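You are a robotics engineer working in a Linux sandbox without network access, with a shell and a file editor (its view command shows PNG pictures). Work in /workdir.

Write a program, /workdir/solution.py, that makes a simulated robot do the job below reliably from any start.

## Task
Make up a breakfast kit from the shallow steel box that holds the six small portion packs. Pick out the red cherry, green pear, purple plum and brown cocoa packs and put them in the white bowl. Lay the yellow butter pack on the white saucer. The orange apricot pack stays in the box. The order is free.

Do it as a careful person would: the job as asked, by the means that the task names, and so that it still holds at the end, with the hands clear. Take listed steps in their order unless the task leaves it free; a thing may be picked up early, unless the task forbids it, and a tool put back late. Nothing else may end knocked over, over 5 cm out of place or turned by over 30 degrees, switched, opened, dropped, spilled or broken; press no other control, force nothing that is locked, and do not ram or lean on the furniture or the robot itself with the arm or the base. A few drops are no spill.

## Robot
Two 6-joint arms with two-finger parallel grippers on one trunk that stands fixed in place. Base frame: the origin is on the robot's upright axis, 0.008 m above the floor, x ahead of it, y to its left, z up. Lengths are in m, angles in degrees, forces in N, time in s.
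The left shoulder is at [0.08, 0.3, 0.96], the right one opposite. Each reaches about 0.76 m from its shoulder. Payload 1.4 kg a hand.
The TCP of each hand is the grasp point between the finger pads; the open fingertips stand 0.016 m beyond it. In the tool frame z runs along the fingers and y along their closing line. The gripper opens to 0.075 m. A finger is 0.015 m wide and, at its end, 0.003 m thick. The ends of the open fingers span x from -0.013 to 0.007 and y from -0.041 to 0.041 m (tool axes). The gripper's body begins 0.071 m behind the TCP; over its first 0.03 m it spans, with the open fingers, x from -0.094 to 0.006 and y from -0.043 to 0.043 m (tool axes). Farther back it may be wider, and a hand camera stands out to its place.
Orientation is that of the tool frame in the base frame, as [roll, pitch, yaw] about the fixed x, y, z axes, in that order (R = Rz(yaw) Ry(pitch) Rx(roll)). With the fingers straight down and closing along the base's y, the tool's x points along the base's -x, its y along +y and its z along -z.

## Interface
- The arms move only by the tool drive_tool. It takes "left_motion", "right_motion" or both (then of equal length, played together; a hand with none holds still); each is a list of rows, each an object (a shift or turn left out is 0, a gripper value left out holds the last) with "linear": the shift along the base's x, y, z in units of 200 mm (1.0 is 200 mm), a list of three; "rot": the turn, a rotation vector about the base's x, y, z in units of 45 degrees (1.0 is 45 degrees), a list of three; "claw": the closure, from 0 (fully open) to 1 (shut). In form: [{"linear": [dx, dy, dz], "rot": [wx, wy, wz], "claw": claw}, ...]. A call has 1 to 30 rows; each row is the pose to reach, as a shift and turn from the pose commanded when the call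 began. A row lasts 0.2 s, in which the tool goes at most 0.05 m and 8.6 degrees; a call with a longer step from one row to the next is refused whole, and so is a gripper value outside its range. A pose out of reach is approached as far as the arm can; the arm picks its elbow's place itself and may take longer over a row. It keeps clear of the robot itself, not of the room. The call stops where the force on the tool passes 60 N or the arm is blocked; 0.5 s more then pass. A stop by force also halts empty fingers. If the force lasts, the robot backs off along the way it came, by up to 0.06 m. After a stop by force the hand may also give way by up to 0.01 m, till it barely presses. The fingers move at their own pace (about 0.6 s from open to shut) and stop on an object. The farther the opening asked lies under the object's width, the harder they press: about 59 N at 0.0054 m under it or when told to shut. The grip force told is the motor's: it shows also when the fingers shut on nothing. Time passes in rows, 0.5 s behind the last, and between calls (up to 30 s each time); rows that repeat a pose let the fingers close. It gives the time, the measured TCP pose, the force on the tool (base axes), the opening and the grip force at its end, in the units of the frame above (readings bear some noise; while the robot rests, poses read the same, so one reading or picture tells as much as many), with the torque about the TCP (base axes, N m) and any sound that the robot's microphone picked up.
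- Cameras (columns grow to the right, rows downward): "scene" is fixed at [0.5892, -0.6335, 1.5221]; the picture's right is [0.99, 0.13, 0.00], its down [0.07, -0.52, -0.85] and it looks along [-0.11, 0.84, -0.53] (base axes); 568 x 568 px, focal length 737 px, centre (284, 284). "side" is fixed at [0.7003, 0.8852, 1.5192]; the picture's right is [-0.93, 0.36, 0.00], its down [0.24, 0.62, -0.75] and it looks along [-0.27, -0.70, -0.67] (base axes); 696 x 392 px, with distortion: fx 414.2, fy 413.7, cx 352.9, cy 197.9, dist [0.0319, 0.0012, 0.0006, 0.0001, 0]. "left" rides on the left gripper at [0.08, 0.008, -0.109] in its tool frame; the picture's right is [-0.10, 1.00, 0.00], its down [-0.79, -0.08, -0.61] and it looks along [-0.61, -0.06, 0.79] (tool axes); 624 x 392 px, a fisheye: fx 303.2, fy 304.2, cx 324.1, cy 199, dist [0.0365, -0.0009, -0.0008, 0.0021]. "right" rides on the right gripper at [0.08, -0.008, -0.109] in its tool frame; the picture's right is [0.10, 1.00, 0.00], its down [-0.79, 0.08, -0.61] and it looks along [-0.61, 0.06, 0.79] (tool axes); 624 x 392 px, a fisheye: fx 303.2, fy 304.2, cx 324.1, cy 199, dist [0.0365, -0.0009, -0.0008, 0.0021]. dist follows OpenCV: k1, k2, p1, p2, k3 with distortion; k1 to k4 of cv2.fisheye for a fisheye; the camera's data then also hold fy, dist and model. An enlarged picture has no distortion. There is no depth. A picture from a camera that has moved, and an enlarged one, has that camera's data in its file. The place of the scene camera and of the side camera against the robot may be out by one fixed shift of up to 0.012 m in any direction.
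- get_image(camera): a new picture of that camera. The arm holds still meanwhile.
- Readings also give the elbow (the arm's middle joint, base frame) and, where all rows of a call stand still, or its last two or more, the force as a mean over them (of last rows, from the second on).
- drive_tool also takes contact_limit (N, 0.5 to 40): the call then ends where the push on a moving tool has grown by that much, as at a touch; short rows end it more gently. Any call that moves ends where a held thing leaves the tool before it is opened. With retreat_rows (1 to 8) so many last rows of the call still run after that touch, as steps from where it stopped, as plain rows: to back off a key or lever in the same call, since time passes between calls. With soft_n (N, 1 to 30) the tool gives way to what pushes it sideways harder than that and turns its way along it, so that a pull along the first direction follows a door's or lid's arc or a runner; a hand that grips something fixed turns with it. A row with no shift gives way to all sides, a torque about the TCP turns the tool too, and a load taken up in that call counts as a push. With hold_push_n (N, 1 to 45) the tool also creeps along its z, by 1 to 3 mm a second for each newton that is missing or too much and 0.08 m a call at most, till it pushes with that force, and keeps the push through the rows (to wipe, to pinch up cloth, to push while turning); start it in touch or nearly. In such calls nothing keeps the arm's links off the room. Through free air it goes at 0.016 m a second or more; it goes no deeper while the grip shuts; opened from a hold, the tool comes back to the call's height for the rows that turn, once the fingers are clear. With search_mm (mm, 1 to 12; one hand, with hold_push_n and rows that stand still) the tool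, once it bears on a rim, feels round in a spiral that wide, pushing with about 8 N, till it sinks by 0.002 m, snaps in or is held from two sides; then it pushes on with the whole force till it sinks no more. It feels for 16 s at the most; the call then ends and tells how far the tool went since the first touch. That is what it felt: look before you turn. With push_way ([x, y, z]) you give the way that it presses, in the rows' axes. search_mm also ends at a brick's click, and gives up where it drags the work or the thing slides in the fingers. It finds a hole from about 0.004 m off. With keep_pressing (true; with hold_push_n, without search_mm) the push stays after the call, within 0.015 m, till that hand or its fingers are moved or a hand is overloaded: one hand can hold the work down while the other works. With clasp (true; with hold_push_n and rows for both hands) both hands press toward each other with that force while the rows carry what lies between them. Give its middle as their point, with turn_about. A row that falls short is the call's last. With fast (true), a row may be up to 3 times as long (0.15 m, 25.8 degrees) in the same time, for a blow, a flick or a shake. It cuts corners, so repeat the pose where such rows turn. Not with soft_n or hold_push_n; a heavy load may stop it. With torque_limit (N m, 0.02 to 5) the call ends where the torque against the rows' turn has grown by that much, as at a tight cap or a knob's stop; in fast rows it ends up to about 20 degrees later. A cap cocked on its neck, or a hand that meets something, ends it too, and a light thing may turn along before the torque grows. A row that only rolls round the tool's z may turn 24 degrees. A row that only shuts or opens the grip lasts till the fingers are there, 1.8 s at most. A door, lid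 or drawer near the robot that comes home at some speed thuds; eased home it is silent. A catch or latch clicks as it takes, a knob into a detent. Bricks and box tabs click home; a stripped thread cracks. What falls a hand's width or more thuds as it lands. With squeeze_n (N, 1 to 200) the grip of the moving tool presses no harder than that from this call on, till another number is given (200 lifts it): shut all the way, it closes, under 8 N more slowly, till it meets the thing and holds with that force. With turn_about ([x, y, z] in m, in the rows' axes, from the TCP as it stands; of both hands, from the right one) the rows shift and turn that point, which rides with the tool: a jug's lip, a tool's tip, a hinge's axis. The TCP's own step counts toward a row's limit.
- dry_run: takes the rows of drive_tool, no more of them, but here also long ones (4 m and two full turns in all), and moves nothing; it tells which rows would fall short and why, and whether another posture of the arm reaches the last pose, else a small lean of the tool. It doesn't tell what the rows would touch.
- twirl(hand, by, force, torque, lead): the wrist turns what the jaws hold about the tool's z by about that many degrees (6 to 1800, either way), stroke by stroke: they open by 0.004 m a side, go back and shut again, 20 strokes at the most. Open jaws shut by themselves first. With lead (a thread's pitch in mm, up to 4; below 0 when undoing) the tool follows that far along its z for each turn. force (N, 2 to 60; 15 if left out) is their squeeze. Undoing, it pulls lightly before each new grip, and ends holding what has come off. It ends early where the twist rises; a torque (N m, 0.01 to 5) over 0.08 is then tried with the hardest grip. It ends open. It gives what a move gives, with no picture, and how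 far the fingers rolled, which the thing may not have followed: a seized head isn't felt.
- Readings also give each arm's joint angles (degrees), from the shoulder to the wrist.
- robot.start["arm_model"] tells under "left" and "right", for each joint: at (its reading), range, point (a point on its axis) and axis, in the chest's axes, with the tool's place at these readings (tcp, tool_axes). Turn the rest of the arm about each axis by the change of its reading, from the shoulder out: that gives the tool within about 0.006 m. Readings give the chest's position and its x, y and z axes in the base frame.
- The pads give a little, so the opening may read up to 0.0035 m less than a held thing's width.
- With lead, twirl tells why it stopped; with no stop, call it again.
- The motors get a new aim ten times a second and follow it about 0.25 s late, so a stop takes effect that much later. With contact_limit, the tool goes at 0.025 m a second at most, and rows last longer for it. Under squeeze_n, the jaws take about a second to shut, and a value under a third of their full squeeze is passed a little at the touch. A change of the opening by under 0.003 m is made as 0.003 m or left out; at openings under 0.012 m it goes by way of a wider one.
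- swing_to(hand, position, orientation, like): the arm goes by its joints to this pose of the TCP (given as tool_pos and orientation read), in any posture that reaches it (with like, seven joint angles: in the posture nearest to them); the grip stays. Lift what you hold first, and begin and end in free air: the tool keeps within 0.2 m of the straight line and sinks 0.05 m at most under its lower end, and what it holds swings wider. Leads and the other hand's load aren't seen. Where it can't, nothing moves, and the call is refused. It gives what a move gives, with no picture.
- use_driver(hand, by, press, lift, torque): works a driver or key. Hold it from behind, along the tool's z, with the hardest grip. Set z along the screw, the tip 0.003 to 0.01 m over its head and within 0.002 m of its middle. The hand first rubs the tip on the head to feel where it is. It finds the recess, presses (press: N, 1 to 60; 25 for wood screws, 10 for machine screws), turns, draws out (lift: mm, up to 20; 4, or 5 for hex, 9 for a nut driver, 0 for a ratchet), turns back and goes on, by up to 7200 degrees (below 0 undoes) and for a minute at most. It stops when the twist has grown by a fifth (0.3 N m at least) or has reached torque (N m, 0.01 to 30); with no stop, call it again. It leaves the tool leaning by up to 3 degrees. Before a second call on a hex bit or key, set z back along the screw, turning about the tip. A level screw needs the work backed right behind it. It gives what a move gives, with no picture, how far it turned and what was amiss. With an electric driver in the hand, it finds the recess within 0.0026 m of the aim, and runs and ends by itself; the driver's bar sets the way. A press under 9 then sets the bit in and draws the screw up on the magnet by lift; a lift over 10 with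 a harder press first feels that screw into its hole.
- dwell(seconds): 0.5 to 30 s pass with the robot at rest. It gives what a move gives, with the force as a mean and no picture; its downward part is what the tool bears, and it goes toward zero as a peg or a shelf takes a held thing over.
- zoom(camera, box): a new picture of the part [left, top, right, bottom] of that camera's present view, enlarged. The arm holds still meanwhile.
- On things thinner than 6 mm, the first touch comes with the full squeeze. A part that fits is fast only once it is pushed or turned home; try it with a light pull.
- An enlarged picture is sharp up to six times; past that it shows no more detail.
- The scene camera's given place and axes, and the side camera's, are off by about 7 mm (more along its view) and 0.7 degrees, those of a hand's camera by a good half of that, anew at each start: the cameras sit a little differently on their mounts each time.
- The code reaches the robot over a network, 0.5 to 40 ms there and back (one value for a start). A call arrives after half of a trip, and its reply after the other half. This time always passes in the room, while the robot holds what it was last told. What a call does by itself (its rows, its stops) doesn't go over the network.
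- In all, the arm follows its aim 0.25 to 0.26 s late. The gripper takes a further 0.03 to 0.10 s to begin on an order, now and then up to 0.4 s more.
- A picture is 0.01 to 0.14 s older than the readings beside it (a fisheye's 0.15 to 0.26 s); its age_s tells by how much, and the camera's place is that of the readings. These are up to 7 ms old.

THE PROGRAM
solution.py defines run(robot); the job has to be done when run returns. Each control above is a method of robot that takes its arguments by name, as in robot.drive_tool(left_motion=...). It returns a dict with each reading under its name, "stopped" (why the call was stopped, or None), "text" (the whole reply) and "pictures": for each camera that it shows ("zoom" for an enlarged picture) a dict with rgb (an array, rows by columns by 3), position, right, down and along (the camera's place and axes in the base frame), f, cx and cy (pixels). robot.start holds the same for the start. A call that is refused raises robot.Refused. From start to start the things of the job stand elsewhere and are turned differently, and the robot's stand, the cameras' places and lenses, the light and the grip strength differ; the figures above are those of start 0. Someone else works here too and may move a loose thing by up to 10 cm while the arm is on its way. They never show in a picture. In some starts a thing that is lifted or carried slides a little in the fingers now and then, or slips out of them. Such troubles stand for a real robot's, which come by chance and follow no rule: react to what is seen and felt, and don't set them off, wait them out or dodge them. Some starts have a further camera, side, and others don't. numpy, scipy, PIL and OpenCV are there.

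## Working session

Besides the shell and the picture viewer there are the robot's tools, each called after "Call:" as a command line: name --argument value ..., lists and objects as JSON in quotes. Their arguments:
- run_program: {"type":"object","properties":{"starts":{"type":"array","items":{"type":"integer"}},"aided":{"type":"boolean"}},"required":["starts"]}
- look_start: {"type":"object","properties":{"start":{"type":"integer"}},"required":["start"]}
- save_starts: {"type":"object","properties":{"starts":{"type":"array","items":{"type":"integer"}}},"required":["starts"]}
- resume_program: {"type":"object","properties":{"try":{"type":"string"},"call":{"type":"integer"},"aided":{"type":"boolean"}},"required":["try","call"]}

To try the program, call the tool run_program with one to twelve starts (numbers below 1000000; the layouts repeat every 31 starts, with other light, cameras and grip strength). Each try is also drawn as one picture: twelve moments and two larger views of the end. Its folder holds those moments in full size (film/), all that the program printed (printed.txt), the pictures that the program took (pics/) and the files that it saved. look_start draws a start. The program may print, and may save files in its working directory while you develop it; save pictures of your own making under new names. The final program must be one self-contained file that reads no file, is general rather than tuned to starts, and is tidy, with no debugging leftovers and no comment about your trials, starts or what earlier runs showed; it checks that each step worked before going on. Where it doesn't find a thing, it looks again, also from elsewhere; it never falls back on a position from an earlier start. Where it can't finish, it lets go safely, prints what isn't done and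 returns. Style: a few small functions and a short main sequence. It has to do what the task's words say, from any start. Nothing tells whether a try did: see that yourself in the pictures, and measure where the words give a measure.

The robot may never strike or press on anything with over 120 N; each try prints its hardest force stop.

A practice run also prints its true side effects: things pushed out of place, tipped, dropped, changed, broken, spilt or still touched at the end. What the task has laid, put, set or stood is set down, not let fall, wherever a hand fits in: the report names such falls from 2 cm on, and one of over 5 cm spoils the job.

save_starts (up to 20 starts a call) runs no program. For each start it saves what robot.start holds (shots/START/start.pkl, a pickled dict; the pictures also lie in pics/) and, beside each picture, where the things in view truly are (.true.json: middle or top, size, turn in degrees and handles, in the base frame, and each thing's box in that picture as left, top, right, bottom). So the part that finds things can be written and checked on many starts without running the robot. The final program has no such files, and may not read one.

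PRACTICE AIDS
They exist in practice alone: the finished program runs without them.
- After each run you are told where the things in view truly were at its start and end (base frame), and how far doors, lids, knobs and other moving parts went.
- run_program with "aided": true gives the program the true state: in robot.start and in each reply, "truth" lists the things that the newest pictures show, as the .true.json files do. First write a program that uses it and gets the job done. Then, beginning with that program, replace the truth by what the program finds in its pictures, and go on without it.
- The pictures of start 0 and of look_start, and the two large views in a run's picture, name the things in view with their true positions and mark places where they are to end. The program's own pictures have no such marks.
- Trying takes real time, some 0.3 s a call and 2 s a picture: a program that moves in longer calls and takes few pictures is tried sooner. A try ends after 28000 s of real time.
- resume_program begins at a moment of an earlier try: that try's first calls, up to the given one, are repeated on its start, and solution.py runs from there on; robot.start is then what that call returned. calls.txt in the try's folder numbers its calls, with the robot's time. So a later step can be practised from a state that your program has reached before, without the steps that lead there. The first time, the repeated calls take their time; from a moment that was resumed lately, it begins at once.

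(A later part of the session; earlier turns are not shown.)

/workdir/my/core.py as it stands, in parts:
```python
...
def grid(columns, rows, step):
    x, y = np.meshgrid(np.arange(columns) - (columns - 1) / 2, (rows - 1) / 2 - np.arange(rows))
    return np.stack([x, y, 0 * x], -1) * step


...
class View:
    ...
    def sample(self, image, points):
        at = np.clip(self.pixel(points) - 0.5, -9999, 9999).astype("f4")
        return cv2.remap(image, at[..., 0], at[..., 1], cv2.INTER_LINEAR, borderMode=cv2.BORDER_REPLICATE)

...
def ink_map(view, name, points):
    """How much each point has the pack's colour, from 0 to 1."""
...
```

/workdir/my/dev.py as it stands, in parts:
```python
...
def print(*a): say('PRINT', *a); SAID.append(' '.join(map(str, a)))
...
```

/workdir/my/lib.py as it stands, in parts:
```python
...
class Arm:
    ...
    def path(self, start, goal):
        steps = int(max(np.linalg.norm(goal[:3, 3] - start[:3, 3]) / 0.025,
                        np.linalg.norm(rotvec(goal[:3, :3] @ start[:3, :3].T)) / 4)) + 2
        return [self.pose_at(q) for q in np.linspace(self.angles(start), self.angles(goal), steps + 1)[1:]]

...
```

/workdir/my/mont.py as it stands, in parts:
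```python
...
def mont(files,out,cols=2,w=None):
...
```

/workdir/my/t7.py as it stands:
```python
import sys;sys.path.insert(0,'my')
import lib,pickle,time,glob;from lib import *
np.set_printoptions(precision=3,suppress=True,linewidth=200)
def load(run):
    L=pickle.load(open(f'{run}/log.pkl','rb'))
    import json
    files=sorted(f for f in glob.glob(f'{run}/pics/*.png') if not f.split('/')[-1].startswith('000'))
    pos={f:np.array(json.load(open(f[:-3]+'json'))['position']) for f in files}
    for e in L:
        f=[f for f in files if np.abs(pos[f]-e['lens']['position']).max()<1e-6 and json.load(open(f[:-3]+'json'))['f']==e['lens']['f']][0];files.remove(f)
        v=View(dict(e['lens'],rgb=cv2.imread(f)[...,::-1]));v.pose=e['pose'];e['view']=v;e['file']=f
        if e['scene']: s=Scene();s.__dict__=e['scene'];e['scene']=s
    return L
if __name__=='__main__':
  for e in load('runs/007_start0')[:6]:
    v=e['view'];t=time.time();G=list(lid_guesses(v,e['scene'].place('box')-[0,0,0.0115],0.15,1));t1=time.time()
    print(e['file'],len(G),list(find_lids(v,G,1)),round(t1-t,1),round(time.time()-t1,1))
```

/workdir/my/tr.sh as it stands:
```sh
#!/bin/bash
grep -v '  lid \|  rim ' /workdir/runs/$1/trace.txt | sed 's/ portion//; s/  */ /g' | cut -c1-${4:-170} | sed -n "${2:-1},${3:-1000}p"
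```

Call:
run_program --starts '[1,19,26,30]' --aided true

```text
start 1: the program ran to its end; ended at 436 s after 245 calls; force stops 0; side effects: plum portion was dropped, not set down; plum portion was let fall 8 cm into its place; cocoa portion was let fall 2 cm into its place; picture: runs/010_start1/film.png
truly, at the start (base frame, m): cherry portion middle [0.578, 0.24, 0.867], turned 176.0 degrees; cereal bowl middle [0.655, 0.403, 0.885], turned 75.0 degrees; pear portion middle [0.573, 0.16, 0.867], turned 176.0 degrees; plum portion middle [0.568, 0.08, 0.867], turned 176.0 degrees; cocoa portion middle [0.648, 0.156, 0.867], turned 176.0 degrees; butter portion middle [0.654, 0.245, 0.867], turned 176.0 degrees; saucer middle [0.574, -0.086, 0.866], turned 80.0 degrees; probe thermometer middle [0.526, -0.395, 0.867], turned -94.0 degrees; probe thermometer switch middle [0.493, -0.501, 0.865], turned to -0.0 degrees (shut 0.0, open 44.0); fruit pan middle [0.613, 0.158, 0.871], turned -94.0 degrees; ice maker switch middle [0.682, -0.267, 0.936], turned to -0.0 degrees (shut 0.0, open 44.0); salad counter top drawer middle [0.634, -0.405, 0.673], slid to 0.0 (shut 0.0, open 0.46); apricot portion middle [0.642, 0.066, 0.867], turned 176.0 degrees; egg middle [0.601, 0.587, 0.879], turned -179.0 degrees; egg middle [0.661, 0.573, 0.88], turned 176.0 degrees; blending pot middle [0.588, -0.672, 0.911], turned 176.0 degrees
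truly, at the end (base frame, m): cherry portion middle [0.661, 0.42, 0.877], turned -173.0 degrees; cereal bowl middle [0.657, 0.406, 0.885], turned 74.0 degrees; pear portion middle [0.667, 0.389, 0.885], turned -170.0 degrees; plum portion middle [0.604, 0.36, 0.863], turned 158.0 degrees; cocoa portion middle [0.651, 0.426, 0.892], turned -169.0 degrees; butter portion middle [0.572, -0.094, 0.872], turned 133.0 degrees; saucer middle [0.574, -0.086, 0.866], turned 80.0 degrees; probe thermometer middle [0.526, -0.395, 0.867], turned -94.0 degrees; probe thermometer switch middle [0.493, -0.501, 0.865], turned to -0.0 degrees (shut 0.0, open 44.0); ice maker switch middle [0.682, -0.267, 0.936], turned to -0.0 degrees (shut 0.0, open 44.0); fruit pan middle [0.62, 0.157, 0.871], turned -94.0 degrees; salad counter top drawer middle [0.634, -0.405, 0.673], slid to 0.0 (shut 0.0, open 0.46); apricot portion middle [0.648, 0.065, 0.867], turned 176.0 degrees; egg middle [0.601, 0.587, 0.879], turned -179.0 degrees; egg middle [0.661, 0.573, 0.88], turned 176.0 degrees; blending pot middle [0.588, -0.672, 0.911], turned 176.0 degrees
truly, parts that move: probe thermometer switch turns from 0 (shut) to 44 (open) degrees: -0 at the start, -0 to -0 on the way, -0 at the end; ice maker switch turns from 0 (shut) to 44 (open) degrees: -0 at the start, -0 to -0 on the way, -0 at the end; salad counter top drawer slides from 0 (shut) to 460 (open) mm: 0 at the start, 0 to 0 on the way, 0 at the end; plate warmer door turns from 0 (shut) to 100 (open) degrees: 0 at the start, 0 to 0 on the way, 0 at the end; plate warmer dial turns from 0 (shut) to 180 (open) degrees: 0 at the start, 0 to 0 on the way, 0 at the end; ice maker lid turns from 0 (shut) to 100 (open) degrees: -0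 at the start, -0 to -0 on the way, -0 at the end
cherry: stopped in row 6 (left hand): the held thing left th; plum: stopped in row 14 (left hand): the held thing left the; plum: the fingers can't get at it; plum: it doesn't lie still 10 ['not done: plum']

start 19: the program ran to its end; ended at 169 s after 121 calls; force stops 0; side effects: none; picture: runs/010_start19/film.png
truly, at the start (base frame, m): cherry portion middle [0.603, 0.208, 0.875], turned 173.0 degrees; cereal bowl middle [0.627, 0.381, 0.893], turned 176.0 degrees; pear portion middle [0.594, 0.129, 0.875], turned 173.0 degrees; plum portion middle [0.585, 0.049, 0.875], turned 173.0 degrees; cocoa portion middle [0.669, 0.12, 0.875], turned 173.0 degrees; butter portion middle [0.679, 0.209, 0.875], turned 173.0 degrees; saucer middle [0.673, -0.125, 0.874], turned 95.0 degrees; probe thermometer middle [0.517, -0.424, 0.875], turned -97.0 degrees; probe thermometer switch middle [0.479, -0.527, 0.873], turned to -0.0 degrees (shut 0.0, open 44.0); ice maker switch middle [0.679, -0.304, 0.944], turned to -0.0 degrees (shut 0.0, open 44.0); fruit pan middle [0.634, 0.124, 0.879], turned -97.0 degrees; salad counter top drawer middle [0.625, -0.439, 0.681], slid to 0.0 (shut 0.0, open 0.46); egg middle [0.645, 0.553, 0.887], turned 178.0 degrees; apricot portion middle [0.658, 0.03, 0.875], turned 173.0 degrees; egg middle [0.704, 0.536, 0.888], turned 173.0 degrees; egg middle [0.653, 0.628, 0.887], turned 178.0 degrees
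truly, at the end (base frame, m): cherry portion middle [0.624, 0.398, 0.885], turned -170.0 degrees; cereal bowl middle [0.627, 0.381, 0.893], turned 176.0 degrees; pear portion middle [0.63, 0.364, 0.885], turned -170.0 degrees; plum portion middle [0.62, 0.402, 0.9], turned -174.0 degrees; cocoa portion middle [0.617, 0.365, 0.9], turned -167.0 degrees; butter portion middle [0.649, -0.111, 0.881], turned 146.0 degrees; saucer middle [0.672, -0.125, 0.874], turned 95.0 degrees; probe thermometer middle [0.517, -0.424, 0.875], turned -97.0 degrees; probe thermometer switch middle [0.479, -0.527, 0.873], turned to -0.0 degrees (shut 0.0, open 44.0); ice maker switch middle [0.679, -0.304, 0.944], turned to -0.0 degrees (shut 0.0, open 44.0); fruit pan middle [0.639, 0.123, 0.879], turned -98.0 degrees; salad counter top drawer middle [0.625, -0.439, 0.681], slid to 0.0 (shut 0.0, open 0.46); egg middle [0.645, 0.553, 0.887], turned 178.0 degrees; apricot portion middle [0.661, 0.029, 0.875], turned 172.0 degrees; egg middle [0.704, 0.536, 0.888], turned 173.0 degrees; blending pot middle [0.564, -0.704, 0.919], turned 173.0 degrees
truly, parts that move: probe thermometer switch turns from 0 (shut) to 44 (open) degrees: -0 at the start, -0 to -0 on the way, -0 at the end; ice maker switch turns from 0 (shut) to 44 (open) degrees: -0 at the start, -0 to -0 on the way, -0 at the end; salad counter top drawer slides from 0 (shut) to 460 (open) mm: 0 at the start, 0 to 0 on the way, 0 at the end; plate warmer door turns from 0 (shut) to 100 (open) degrees: 0 at the start, 0 to 0 on the way, 0 at the end; plate warmer dial turns from 0 (shut) to 180 (open) degrees: 0 at the start, 0 to 0 on the way, 0 at the end; ice maker lid turns from 0 (shut) to 100 (open) degrees: -0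 at the start, -0 to -0 on the way, -0 at the end
 1 ['done']

start 26: the program ran to its end; ended at 976 s after 646 calls; force stops 0; side effects: cherry portion was let fall 3 cm into its place; picture: runs/010_start26/film.png
truly, at the start (base frame, m): cherry portion middle [0.636, 0.389, 0.877], turned 174.0 degrees; cereal bowl middle [0.782, 0.544, 0.894], turned 178.0 degrees; pear portion middle [0.628, 0.309, 0.877], turned 174.0 degrees; plum portion middle [0.619, 0.23, 0.877], turned 174.0 degrees; cocoa portion middle [0.702, 0.302, 0.877], turned 174.0 degrees; butter portion middle [0.712, 0.391, 0.877], turned 174.0 degrees; saucer middle [0.672, 0.08, 0.875], turned -4.0 degrees; probe thermometer middle [0.558, -0.244, 0.876], turned -96.0 degrees; blending pot middle [0.61, -0.523, 0.92], turned 174.0 degrees; salad counter top drawer middle [0.666, -0.258, 0.683], slid to 0.0 (shut 0.0, open 0.46); ice maker switch middle [0.719, -0.122, 0.945], turned to -0.0 degrees (shut 0.0, open 44.0)
truly, at the end (base frame, m): cherry portion middle [0.778, 0.561, 0.887], turned -176.0 degrees; cereal bowl middle [0.776, 0.544, 0.894], turned 177.0 degrees; pear portion middle [0.778, 0.528, 0.887], turned -177.0 degrees; plum portion middle [0.755, 0.555, 0.902], turned 168.0 degrees; cocoa portion middle [0.758, 0.525, 0.91], turned -167.0 degrees; butter portion middle [0.656, 0.081, 0.882], turned 161.0 degrees; saucer middle [0.672, 0.08, 0.875], turned -4.0 degrees; probe thermometer switch middle [0.521, -0.348, 0.874], turned to -0.0 degrees (shut 0.0, open 44.0); probe thermometer middle [0.558, -0.244, 0.876], turned -96.0 degrees; blending pot middle [0.61, -0.523, 0.92], turned 174.0 degrees; salad counter top drawer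 middle [0.666, -0.258, 0.683], slid to 0.0 (shut 0.0, open 0.46); ice maker switch middle [0.719, -0.122, 0.945], turned to -0.0 degrees (shut 0.0, open 44.0)
truly, parts that move: salad counter top drawer slides from 0 (shut) to 460 (open) mm: 0 at the start, 0 to 0 on the way, 0 at the end; ice maker switch turns from 0 (shut) to 44 (open) degrees: -0 at the start, -0 to -0 on the way, -0 at the end; plate warmer door turns from 0 (shut) to 100 (open) degrees: 0 at the start, 0 to 0 on the way, 0 at the end; egg boiler switch turns from 0 (shut) to 44 (open) degrees: -0 at the start, -0 to -0 on the way, -0 at the end; plate warmer dial turns from 0 (shut) to 180 (open) degrees: 0 at the start, 0 to 0 on the way, 0 at the end; probe thermometer switch turns from 0 (shut) to 44 (open) degrees: -0 at the start, -0 to -0 on the way, -0 at the end; ice maker lid turns from 0 (shut) to 100 (open) degrees: -0 at the start, -0 to -0 on the way, -0 at the end
cherry: it isn't to be seen; pear: it isn't to be seen; plum: it isn't to be seen; cocoa: it isn't to be seen; cocoa: the fingers can't get at it 37 ['not done: cherry pear plum cocoa']

start 30: the program ran to its end; ended at 276 s after 179 calls; force stops 0; side effects: plum portion was let fall 2 cm into its place; picture: runs/010_start30/film.png
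truly, at the start (base frame, m): cherry portion middle [0.617, -0.161, 0.863], turned 142.0 degrees; cereal bowl middle [0.707, -0.024, 0.881], turned -44.0 degrees; pear portion middle [0.568, -0.224, 0.863], turned 142.0 degrees; plum portion middle [0.518, -0.286, 0.863], turned 142.0 degrees; cocoa portion middle [0.627, -0.27, 0.863], turned 142.0 degrees; butter portion middle [0.682, -0.199, 0.863], turned 142.0 degrees; saucer middle [0.473, -0.449, 0.862], turned 120.0 degrees; apricot portion middle [0.571, -0.341, 0.863], turned 142.0 degrees; fruit pan middle [0.599, -0.248, 0.867], turned -128.0 degrees; ice maker switch middle [0.415, -0.637, 0.932], turned to -0.0 degrees (shut 0.0, open 44.0); plate warmer door middle [0.5, -0.167, 0.49], turned to 0.0 degrees (shut 0.0, open 100.0)
truly, at the end (base frame, m): cherry portion middle [0.696, -0.006, 0.873], turned 111.0 degrees; cereal bowl middle [0.702, -0.021, 0.881], turned -47.0 degrees; pear portion middle [0.712, -0.04, 0.88], turned -154.0 degrees; plum portion middle [0.703, -0.001, 0.887], turned -162.0 degrees; cocoa portion middle [0.718, -0.047, 0.891], turned -148.0 degrees; butter portion middle [0.473, -0.448, 0.868], turned 158.0 degrees; saucer middle [0.473, -0.449, 0.862], turned 120.0 degrees; apricot portion middle [0.571, -0.341, 0.863], turned 142.0 degrees; fruit pan middle [0.599, -0.248, 0.867], turned -128.0 degrees; ice maker switch middle [0.415, -0.637, 0.932], turned to -0.0 degrees (shut 0.0, open 44.0)
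truly, parts that move: ice maker switch turns from 0 (shut) to 44 (open) degrees: -0 at the start, -0 to -0 on the way, -0 at the end; plate warmer door turns from 0 (shut) to 100 (open) degrees: 0 at the start, 0 to 0 on the way, 0 at the end; plate warmer dial turns from 0 (shut) to 180 (open) degrees: 0 at the start, 0 to 0 on the way, 0 at the end; ice maker lid turns from 0 (shut) to 100 (open) degrees: -0 at the start, -0 to -0 on the way, -0 at the end; salad counter top drawer slides from 0 (shut) to 460 (open) mm: 0 at the start, 0 to 0 on the way, 0 at the end
cherry: the fingers didn't get down beside it; cocoa: the fingers can't get at it 9 ['not done: cocoa']
```

```bash
cd /workdir; my/tr.sh 010_start1 8 32 190; echo ...; grep -n "PRINT" runs/010_start1/trace.txt | cut -c1-200; my/tr.sh 010_start1 1 1000 190 | grep -n -B14 -A22 "PRINT plum: stopped"
```

```text
#8 to [0.544 0.24 0.969] tilt 17.5 err [-1.4 2.1 -0.9] Fz 2.7 gap 0.0749 
 follow ['butter', 'cherry', 'pear'] 0.383 [ 1.579 4.669 -1.622]
 #9 packs skew [ 2. 3.5 -0. ] but [6 2 3] che [5 0 4] pea [6 0 5] box [6 0 4]
 grasp cherry 1.06 hit=0 side=2 sw=0 lean=0 tilt=27.5 back=0 bias=0 room=7 span=0.438
#10 to [0.575 0.24 0.961] tilt 27.5 err [-2.2 1.8 -0.2] Fz 2.7 gap 0.054 
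#11 to [0.575 0.24 0.937] tilt 27.5 err [ 0.4 -0.8 0.5] Fz 1.6 gap 0.0479 
 follow ['cherry', 'cocoa', 'butter', 'pear'] -0.602 [-1.689 -3.309 3.381]
 #12 packs skew [ 2. 3.6 -0. ] che [ 4 -3 7] coc [ 5 -3 7] but [ 4 -2 7] pea [ 4 -3 7] box [ 4 -4 7]
#13 to [0.574 0.238 0.906] tilt 27.5 err [-0.4 -0.1 -3.4] Fz 1.4 gap 0.0479 
#14 to [0.574 0.238 0.884] tilt 27.5 err [0.9 0.1 2.9] Fz 1.4 gap 0.0479 
#15 to [0.575 0.238 0.887] tilt 27.7 err [ 0.4 0. -1.7] Fz 2.7 gap 0.0334 
 TRUE cherry [0.575, 0.24, 0.867] 176 0 was [0.579, 0.24, 0.867]
#16 to [0.575 0.238 0.966] tilt 28 err [-0.3 -0.8 4.8] Fz -2.3 gap 0.0103 stopped in row 6 (left hand): the held thing left the tool; the commanded pose is now the measured one 
#17 to [0.575 0.237 0.971] tilt 28.3 err [0.2 0.1 1.8] Fz -2.2 gap 0 
#18 to [0.575 0.237 0.973] tilt 28.5 err [0.1 0. 0.2] Fz 1.1 gap 0.0099 
#19 to [0.575 0.237 1.003] tilt 28.5 err [ 0.3 -0.7 -2.2] Fz -2.2 gap 0.0099 
PRINT cherry: stopped in row 6 (left hand): the held thing left the tool; the commanded pose is now the measured one
#20 to [0.55 0.241 0.971] tilt 17.5 err [ 0.1 -0.3 1. ] Fz -1.8 gap 0.0749 
 follow ['pear', 'apricot', 'butter'] 0.385 [ 3.101 3.878 -2.518]
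 #21 packs skew [ 2.1 3.3 -0. ] pea [7 1 5] apr [10 1 5] che [5 0 5] but [7 2 4] box [7 0 4]
 grasp cherry 1.06 hit=0 side=2 sw=0 lean=0 tilt=27.5 back=0 bias=0 room=7 span=0.436
#22 to [0.572 0.24 0.962] tilt 27.5 err [-2.6 0.5 -2.4] Fz -4.8 gap 0.0479 
#23 to [0.572 0.24 0.938] tilt 27.5 err [ 0.7 -1.6 1.6] Fz 1.5 gap 0.0479 
 follow ['cocoa', 'pear', 'butter'] -0.322 [-2.794 -2.82 2.209]
 #24 packs skew [ 2.1 3.7 -0. ] coc [ 5 -2 7] pea [ 5 -2 7] but [ 4 -1 7] che [ 3 -2 7] box [ 4 -3 7]
...
44:PRINT cherry: stopped in row 6 (left hand): the held thing left the tool; the commanded pose is now the measured one
165:PRINT plum: stopped in row 14 (left hand): the held thing left the tool; the commanded pose is now the measured one
170:PRINT plum: the fingers can't get at it
229:PRINT plum: it doesn't lie still
281:PRINT plum: it doesn't lie still
430:PRINT plum: it doesn't lie still
475:PRINT plum: it doesn't lie still
527:PRINT plum: it doesn't lie still
581:PRINT plum: it doesn't lie still
588:PRINT not done: plum
96-#66 to [0.561 0.074 0.965] tilt 30 err [ 3.6 -1.5 1.5] Fz -3.3 gap 0.0479 
97-#67 to [0.561 0.074 0.948] tilt 30 err [-3.8 0.9 -1.4] Fz -0.3 gap 0.0479 
98- follow ['plum', 'apricot', 'cocoa'] 0.11 [0.165 0.418 0.592]
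99- #68 packs skew [3.2 3. 0. ] plu [ 1 -7 9] apr [ 3 -6 9] coc [ 2 -6 8] box [ 1 -7 8]
100-#69 to [0.561 0.074 0.908] tilt 30 err [ 1. 1.8 -0.5] Fz 0.5 gap 0.0479 
101-#70 to [0.561 0.074 0.886] tilt 30 err [-0.4 -1.7 -0.3] Fz 2.1 gap 0.0479 
102-#71 to [0.56 0.072 0.886] tilt 30.1 err [ 0.2 0.2 -0.7] Fz -0.1 gap 0.0334 
103- TRUE plum [0.569, 0.078, 0.949] 176 0 was [0.569, 0.079, 0.867]
104-#72 to [0.561 0.073 0.966] tilt 30.1 err [ 1.6 -1.6 0.9] Fz -2.6 gap 0.0334 
105- TRUE plum [0.604, 0.36, 0.863] 158 180 was [0.569, 0.078, 0.949]
106-#73 to [0.621 0.408 0.984] tilt 37.5 err [ 2.2 -45.5 -4.9] Fz -4.1 gap 0.0144 stopped in row 14 (left hand): the held thing left the tool; the commanded pose is now the measured one 
107-#74 to [0.623 0.363 0.979] tilt 35.8 err [0.1 1. 0.5] Fz 0.5 gap 0 
108-#75 to [0.623 0.364 0.98 ] tilt 35.9 err [ 0. -0.1 -0.1] Fz -0.1 gap 0.0099 
109-#76 to [0.623 0.363 1.01 ] tilt 35.9 err [ 0.1 0. -1.9] Fz -3.4 gap 0.0099 
110:PRINT plum: stopped in row 14 (left hand): the held thing left the tool; the commanded pose is now the measured one
111-#77 to [0.596 0.361 0.99 ] tilt 32.5 err [-1. -1.1 0.5] Fz 2.2 gap 0.0749 
112- #78 packs skew [3.2 3. 0. ] box [ 0 -7 8]
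113- body plum 0.224 [0.613 0.369 0.872] [ 23.495 178.46 0. ]
114- #78 packs skew [3.2 3. 0. ] plu [9 9 9] box [ 0 -7 8]
115-PRINT plum: the fingers can't get at it
116-#79 to [0.56 0.362 0.972] tilt 22.5 err [1.9 0.3 2.2] Fz -2.9 gap 0.0749 
117- follow ['butter'] 0.414 [ 7.321 8.561 -2.539]
118- #80 packs skew [ 0.8 4.1 -0.1] but [8 5 5] box [7 2 6]
119- body plum -0.00139 [0.539 0.36 0.935] [ 8.088 123.398 123.398]
120-#81 to [0.524 0.358 1.018] tilt 20 err [ 0.1 -0.1 0.3] Fz 3.5 gap 0.0749 
121- follow ['butter'] -0.415 [-0.528 -2.429 -0.561]
122- #82 packs skew [ 0.9 4.1 -0.1] but [8 2 5] che [4 3 6] box [ 6 -1 5]
123- body plum 0.0559 [0.544 0.359 0.935] [ 15.703 119.274 119.274]
124- #82 packs skew [ 0.9 4.1 -0.1] plu [-60 -1 72] box [ 6 -1 5]
125- grasp plum 1.06 hit=0 side=0 sw=0 lean=0 tilt=27.5 back=0 bias=0 room=7 span=0.476
126-#83 to [0.542 0.351 0.991] tilt 27.5 err [ 0.3 0.7 -1.1] Fz -3.7 gap 0.057 
127- #84 packs skew [ 0.9 4.1 -0.1] box [ 6 -1 5]
128- unread plum
129-#85 to [0.525 0.357 1.009] tilt 17.5 err [-1.6 -0. -0.9] Fz 5.6 gap 0.0749 
130- follow ['butter'] 0.294 [ 1.012 3.619 -0.896]
131- #86 packs skew [ 1. 4.1 -0.1] but [9 6 4] che [3 7 5] box [7 3 4]
132- body plum 0.212 [0.609 0.365 0.868] [ 23.495 178.46 0. ]
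```

View /workdir/runs/010_start1/film.png

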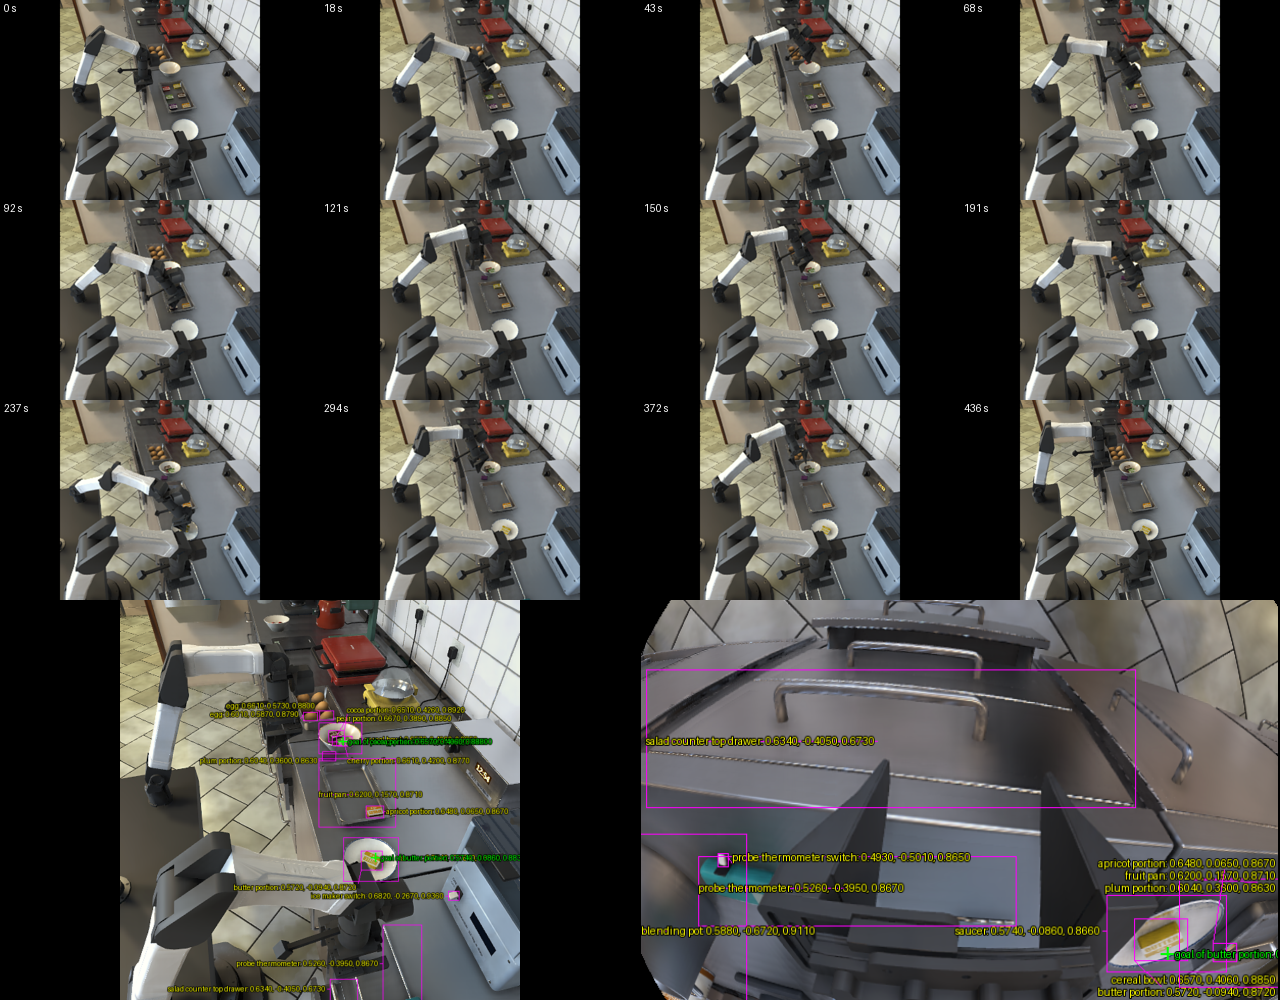

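```bash
cd /workdir; my/tr.sh 009_start1 1 1000 150 | grep -B8 -A8 "left the tool" | grep -v follow | head -24; cat > my/t20.py <<'E'
import sys;sys.path.insert(0,'my')
from t7 import *;from mont import mont
ims=[]
for run in sys.argv[1:]:
    L=load('runs/'+run);k=0
    for e in L:
        if e['gap']<0.04:
            k+=1
            if k%2: print(run,e['n'],end=';');ims.append(cv2.resize(e['view'].lens['rgb'][110:260,230:430].copy(),(400,300),interpolation=cv2.INTER_CUBIC))
mont(ims,'my/a.png',5)
E
python3 my/t20.py 010_start1 010_start19 010_start30
```

```text
#37 to [0.573 0.154 0.912] tilt 32.5 err [ 0.1 -1.4 0.9] Fz 2.5 gap 0.0479 
 #38 packs skew [2.7 3. 0. ] pea [ 7 -6 4] che [ 6 -2 5] plu [ 7 -9 5] box [ 3 -11 4]
#39 to [0.571 0.155 0.903] tilt 32.5 err [-1.2 0.2 -1.6] Fz -1.4 gap 0.0479 
#40 to [0.571 0.155 0.881] tilt 32.5 err [ 3.3 -0.2 4.8] Fz 2.8 gap 0.0479 
 TRUE fruit pan [0.614, 0.155, 0.871] -93 0 was [0.613, 0.158, 0.871]
#41 to [0.574 0.155 0.885] tilt 33.2 err [ 0.7 1.1 -0.2] Fz 3 gap 0.0334 
 TRUE pear [0.581, 0.158, 0.867] -172 0 was [0.574, 0.158, 0.867]
#42 to [0.575 0.156 0.967] tilt 33.4 err [-2.7 -3. 0.6] Fz -0.7 gap 0.0141 stopped in row 6 (left hand): the held thing left the tool; the commanded p
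#43 to [0.572 0.153 0.967] tilt 32.9 err [ 0.7 0.9 -0.2] Fz -1.1 gap 0 
#44 to [0.573 0.154 0.967] tilt 33 err [ 0. -0.2 -0.1] Fz -1.4 gap 0.0099 
#45 to [0.573 0.154 0.997] tilt 33 err [ 1.1 0. -9.2] Fz -1.9 gap 0.0099 
PRINT pear: stopped in row 6 (left hand): the held thing left the tool; the commanded pose is now the measured one
#46 to [0.544 0.163 0.967] tilt 20 err [-2.2 -1.3 -0.1] Fz -3.2 gap 0.0749 
 #47 packs skew [2.6 3.1 0. ] pea [10 -5 -1] coc [13 -3 -1] plu [11 -8 -1] che [ 8 -1 -1] but [13 2 -2] box [ 6 -8 -1]
 grasp pear 1.22 hit=0 side=2 sw=0 lean=0 tilt=32.5 back=0 bias=0 room=7 span=0.446
#48 to [0.582 0.152 0.956] tilt 32.5 err [0.5 0.7 0.3] Fz 1.2 gap 0.0479 
#49 to [0.582 0.152 0.91 ] tilt 32.5 err [-0.3 0.1 -2.8] Fz 0.5 gap 0.0479 
 #50 packs skew [3.2 2.9 0. ] pea [ 8 -4 6] apr [10 -7 6] box [ 6 -8 5]
010_start1 30;010_start1 52;010_start1 128;010_start1 149;010_start19 18;010_start19 40;010_start19 62;010_start19 84;010_start19 106;010_start30 50;010_start30 74;010_start30 98;010_start30 143;
```

View /workdir/my/a.png

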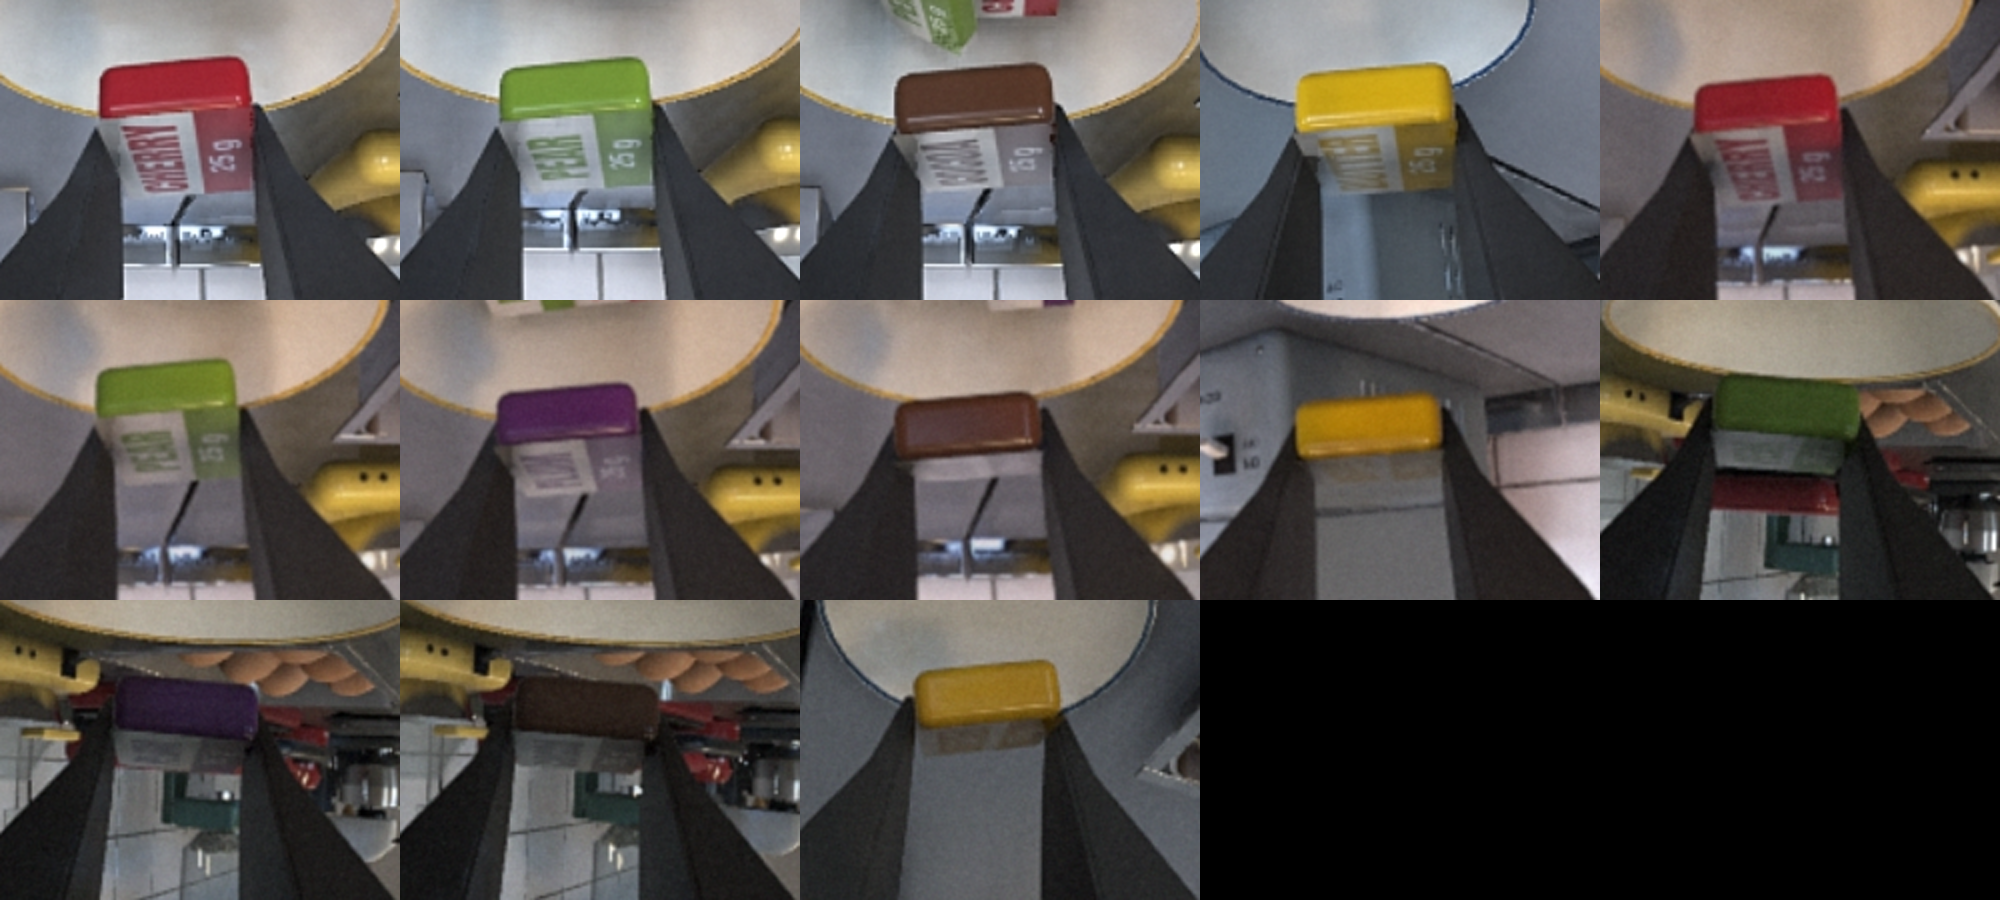

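```bash
cd /workdir; grep -h "packs.*plu \[" runs/010_start1/trace.txt | sed 's/skew.*\] plu/plu/; s/box.*//' | tr '\n' ';' | tr -s ' '; cat > my/t21.py <<'E'
import sys;sys.path.insert(0,'my')
from t7 import *;from mont import mont
L={e['n']:e for e in load('runs/010_start1')}
ims=[]
for n in (78,80,82,86):
    v=L[n]['view'];ims.append(cv2.resize(v.lens['rgb'].copy(),(480,387),interpolation=cv2.INTER_AREA))
for n in (78,80,82,86):
    v=L[n]['view'];G=np.array([0.58,0.36,0.87])+grid(240,193,0.001)
    a=v.sample(v.rgb,G);m=ink_map(v,'plum',G)[...,None];ims.append(cv2.resize((a*(1-m)+m*[0,255,0]).astype('u1'),(480,387)))
mont(ims,'my/a.png',4)
E
python3 my/t21.py
```

```text
 #7 packs plu [ 5 -4 6] ; #43 packs plu [ 6 -5 6] coc [ 5 -3 7] ; #46 packs plu [ 3 -5 9] ; #65 packs plu [ 1 -8 8] coc [ 1 -6 8] ; #68 packs plu [ 1 -7 9] apr [ 3 -6 9] coc [ 2 -6 8] ; #78 packs plu [9 9 9] ; #82 packs plu [-60 -1 72] ; #86 packs plu [5 5 5] ; #91 packs plu [-18 5 22] ; #96 packs plu [5 4 6] ; #100 packs plu [-61 0 71] ; #104 packs plu [5 5 5] ; #109 packs plu [-17 5 21] ; #114 packs plu [2 4 6] ; #116 packs plu [-16 1 20] ; #162 packs plu [-2 5 14] ; #169 packs plu [-68 -1 78] ; #173 packs plu [-3 7 12] ; #182 packs plu [-66 -1 78] ; #184 packs plu [-4 6 12] ; #191 packs plu [-83 0 84] ; #195 packs plu [-5 7 12] ; #200 packs plu [-20 4 21] ; #202 packs plu [ 1 3 12] ; #209 packs plu [-66 -1 78] ; #213 packs plu [-3 7 12] ; #221 packs plu [-68 0 78] ; #223 packs plu [-5 7 12] ; #231 packs plu [-63 1 78] ; #235 packs plu [-3 6 12] ; #242 packs plu [-63 1 78] ; #244 packs plu [-3 8 12] ;
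```

View /workdir/my/a.png

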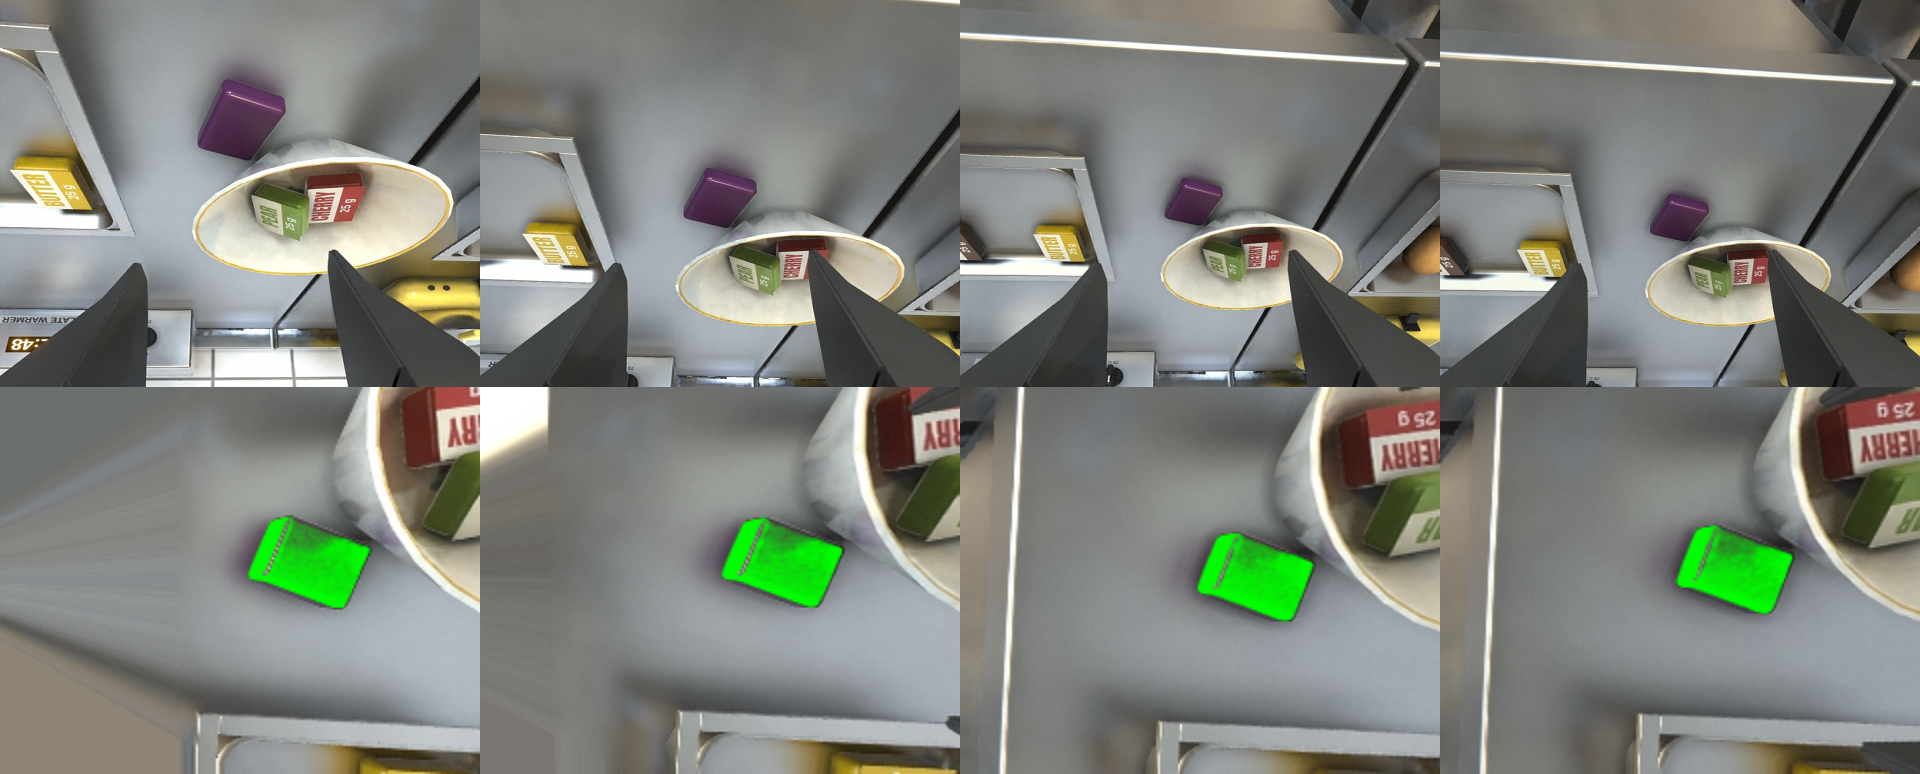

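```bash
cd /workdir; my/tr.sh 010_start30 1 1000 170 | grep -B13 -A3 "didn't get down"; echo; my/tr.sh 010_start30 1 1000 170 | grep -m1 -B24 "can't get at"; cat > my/t22.py <<'E'
import sys;sys.path.insert(0,'my')
from t7 import *;from mont import mont
L={e['n']:e for e in load('runs/'+sys.argv[1])}
mont([cv2.resize(L[int(n)]['view'].lens['rgb'].copy(),(480,int(480*L[int(n)]['view'].rgb.shape[0]/L[int(n)]['view'].rgb.shape[1])),interpolation=cv2.INTER_AREA) for n in sys.argv[2:]],'my/a.png',4)
E
```

```text
 #7 packs skew [-1. -0.2 0. ] pea [ 2 3 -1] coc [ 4 5 -1] apr [6 3 1] che [-1 5 -1] but [ 3 8 -2] plu [ 4 -1 1] box [ 4 4 -1]
#8 to [ 0.567 -0.168 0.953] tilt 25 err [-3.8 0.7 -5.5] Fz 2.9 gap 0.0751 
 follow ['pear', 'cherry', 'cocoa'] 0.148 [ 4.868 -0.173 1.974]
 #9 packs skew [-1.3 0.4 0. ] pea [7 3 1] che [4 5 1] coc [9 5 1] box [9 4 1]
 grasp cherry 1.49 hit=0 side=2 sw=0 lean=0 tilt=42.5 back=0 bias=0 room=7 span=0.486
#10 to [ 0.608 -0.15 0.953] tilt 42.5 err [2.5 1.1 5.4] Fz 1.4 gap 0.0469 
#11 to [ 0.608 -0.15 0.953] tilt 42.5 err [-1.8 -2.8 0.3] Fz -1.7 gap 0.0469 
 follow ['pear', 'cherry'] -1.13 [-3.636 -7.013 -1.27 ]
 #12 packs skew [-0.6 -1.4 -0. ] pea [ 4 -4 0] che [ 2 -2 0] box [ 5 -3 0]
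 TRUE cherry [0.599, -0.195, 0.863] 144 0 was [0.617, -0.161, 0.863]
#13 to [ 0.61 -0.156 0.893] tilt 42.5 err [-0.8 1.3 0.9] Fz 1.1 gap 0.0469 
 TRUE cherry [0.608, -0.195, 0.863] 143 0 was [0.599, -0.195, 0.863]
#14 to [ 0.61 -0.156 0.871] tilt 42.5 err [ 7.7 1.2 13.8] Fz 6.5 gap 0.0469 
PRINT cherry: the fingers didn't get down beside it
 TRUE cherry [0.604, -0.196, 0.863] 145 0 was [0.608, -0.195, 0.863]
#15 to [ 0.611 -0.157 0.953] tilt 44.5 err [ -6.3 -1. -14.9] Fz -0.8 gap 0.0469 
#16 to [ 0.559 -0.178 0.958] tilt 27.5 err [-1.6 -1.4 -2.8] Fz -4.3 gap 0.0751 

#99 to [ 0.709 -0.039 0.984] tilt 65 err [-0. -0.2 0.7] Fz -0.4 gap 0.033 
 #100 dish bow [32 4 -1] [ 6.63 -4.18 0. ] 0.953 0.169
 release cocoa 5.51 az=0 tilt=62.5 lean=0 near=21 fall=0 slant=19.7 height=63.6 span=0.499
 TRUE cocoa [0.716, -0.038, 0.925] -160 18 was [0.718, -0.032, 0.975]
#101 to [ 0.709 -0.046 0.94 ] tilt 62.5 err [-1.5 0.9 -3.6] Fz -0.9 gap 0.033 
 TRUE cherry [0.696, -0.006, 0.873] 111 0 was [0.694, -0.009, 0.873]
 TRUE cocoa [0.717, -0.039, 0.907] -160 18 was [0.716, -0.038, 0.925]
#102 to [ 0.709 -0.046 0.92 ] tilt 62.5 err [-1. -0.3 -2.6] Fz -0.5 gap 0.033 
 TRUE cocoa [0.718, -0.047, 0.891] -148 29 was [0.717, -0.039, 0.907]
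#103 to [ 0.708 -0.046 0.917] tilt 62.1 err [ 0.3 0.2 -1.2] Fz 1.2 gap 0.0418 
#104 to [ 0.708 -0.046 0.946] tilt 62.3 err [ 2. 0.6 10.2] Fz -1.4 gap 0.0418 
#105 to [ 0.706 -0.047 0.979] tilt 63.1 err [-0.1 -0.3 -1.4] Fz 0.3 gap 0.0418 
#106 to [ 0.657 -0.066 0.957] tilt 52.5 err [-2.2 0.8 -6.2] Fz 1 gap 0.0748 
 #107 packs skew [-0.1 -0.9 -0. ] plu [0 3 5] box [ 2 -5 0]
 body cocoa -0.168 [ 0.678 -0.055 0.914] [87.752 23.513 23.513]
 body cocoa -0.119 [ 0.705 -0.043 0.904] [88.737 17.651 17.651]
#108 to [ 0.591 -0.092 1.006] tilt 42.5 err [ 4.8 -0.8 7.1] Fz -1.2 gap 0.0748 
 #109 packs skew [-0.1 -0.9 -0. ] plu [1 4 5] box [ 2 -5 0]
 body cocoa -0.124 [ 0.685 -0.052 0.914] [88.737 17.651 17.651]
 body cocoa -0.0992 [ 0.684 -0.051 0.907] [87.752 23.513 23.513]
#111 to [ 0.666 -0.026 0.971] tilt 60 err [-3.6 0.4 -3.7] Fz 2.1 gap 0.0748 
 #112 packs skew [-0.1 -0.9 -0. ] plu [2 2 5] box [ 2 -5 0]
 body cocoa 0.467 [1.106 0.22 0.869] [65.571 74.769 74.769]
 #112 packs skew [-0.1 -0.9 -0. ] coc [388 267 -22] box [ 2 -5 0]
PRINT cocoa: the fingers can't get at it
```

```bash
cd /workdir; my/tr.sh 010_start26 8 52 170 | grep -v follow
```

```text
#8 to [0.576 0.381 0.972] tilt 27.5 err [-0.9 3.7 0. ] Fz 0 gap 0.0751 
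 #9 packs skew [ 2. 0.6 -0. ] coc [ 4 4 -1] pea [ 3 4 -1] che [2 4 0] but [ 4 5 -1] box [2 5 0]
 grasp cherry 1.49 hit=0 side=2 sw=0 lean=0 tilt=42.5 back=0 bias=0 room=7 span=0.448
#10 to [0.626 0.394 0.965] tilt 42.5 err [-1.8 -1. -2.8] Fz -3.2 gap 0.0452 
#11 to [0.626 0.394 0.965] tilt 42.5 err [ 1.2 -0.3 3.1] Fz -1.1 gap 0.0452 
 #12 packs skew [ 1.6 0.5 -0. ] coc [3 3 1] che [2 4 2] pea [2 4 1] box [1 4 2]
#13 to [0.626 0.394 0.909] tilt 42.5 err [ 0.5 1.3 -0.6] Fz 2.4 gap 0.0452 
#14 to [0.626 0.394 0.887] tilt 42.5 err [-0.4 -1. 0.2] Fz 1.3 gap 0.0452 
#15 to [0.626 0.393 0.887] tilt 42.5 err [ 0.6 0.4 -0.2] Fz 0.7 gap 0.0323 
 TRUE cherry [0.636, 0.391, 0.954] 175 0 was [0.636, 0.391, 0.877]
#16 to [0.626 0.394 0.968] tilt 42.8 err [-0. -0.5 -2.1] Fz -1.6 gap 0.0323 
 TRUE cherry [0.685, 0.506, 0.974] -161 12 was [0.636, 0.391, 0.954]
#17 to [0.673 0.508 0.982] tilt 55 err [-0.5 -0.4 1.4] Fz -1.5 gap 0.0323 
 #18 dish bow [2 8 0] [8.014 8.934 0. ] 1.05 0.0316
 release cherry 6.49 az=0 tilt=67.5 lean=0 near=28 fall=0.0925 slant=24.7 height=57.5 span=0.51
 TRUE cherry [0.732, 0.547, 1.0] -159 24 was [0.685, 0.506, 0.974]
#19 to [0.719 0.546 1.006] tilt 67.5 err [-0.4 1. 1.2] Fz 0 gap 0.0323 
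 #20 dish bow [5 9 0] [2.731 0.862 0. ] 1.06 0.0548
 release cherry 6.76 az=0 tilt=70 lean=0 near=35 fall=0 slant=27.2 height=64.6 span=0.5
 TRUE cherry [0.748, 0.552, 0.942] -159 26 was [0.732, 0.547, 1.0]
#21 to [0.735 0.553 0.954] tilt 70 err [-0. -2. -4.8] Fz 2.1 gap 0.0323 
 TRUE cherry [0.747, 0.554, 0.926] -159 26 was [0.748, 0.552, 0.942]
#22 to [0.735 0.553 0.934] tilt 70 err [-1.3 2.3 -1.3] Fz 0.2 gap 0.0323 
 TRUE cherry [0.778, 0.549, 0.887] -176 0 was [0.747, 0.554, 0.926]
#23 to [0.734 0.555 0.932] tilt 69.7 err [ 0.1 -0.8 0.9] Fz 0.8 gap 0.0411 
#24 to [0.734 0.554 0.963] tilt 69.8 err [1.8 1.3 9.7] Fz -0.9 gap 0.0411 
#25 to [0.726 0.552 1.015] tilt 70.8 err [ 0.4 0.3 -8.4] Fz -2 gap 0.0411 
#26 to [0.651 0.523 0.971] tilt 50 err [ 0.1 -1.8 0.7] Fz 2.2 gap 0.0751 
 #27 packs skew [ 1.6 0.5 -0. ] box [1 4 2]
#28 to [0.613 0.509 0.999] tilt 45 err [-0.1 0.3 1.3] Fz 4 gap 0.0751 
 #29 packs skew [ 1.6 0.5 -0. ] box [1 4 2]
#31 to [0.667 0.516 0.969] tilt 52.5 err [-0. -0.9 3.4] Fz 0.1 gap 0.0751 
 #32 packs skew [ 1.6 0.5 -0. ] box [1 4 2]
#34 to [0.572 0.308 1.014] tilt 30 err [-2.5 -0.2 -4.3] Fz -1.9 gap 0.0751 
 #35 packs skew [ 2. 0. -0.] pea [3 1 1] plu [2 0 1] coc [3 0 1] apr [3 0 1] but [5 1 0] box [2 1 2]
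#36 to [0.657 0.507 0.988] tilt 55 err [1. 1.7 2.4] Fz 1.8 gap 0.0751 
 #37 packs skew [ 2. 0. -0.] box [2 1 2]
#38 to [0.57 0.115 0.994] tilt 35 err [ 1.8 -3. 4.3] Fz 2.8 gap 0.0751 
 #39 packs skew [ 2.1 -0.4 0. ] apr [ 2 -1 2] box [1 0 2]
PRINT cherry: it isn't to be seen
#40 to [0.648 0.522 0.966] tilt 52.5 err [-2.6 3.9 -8.8] Fz 0.2 gap 0.0751 
```

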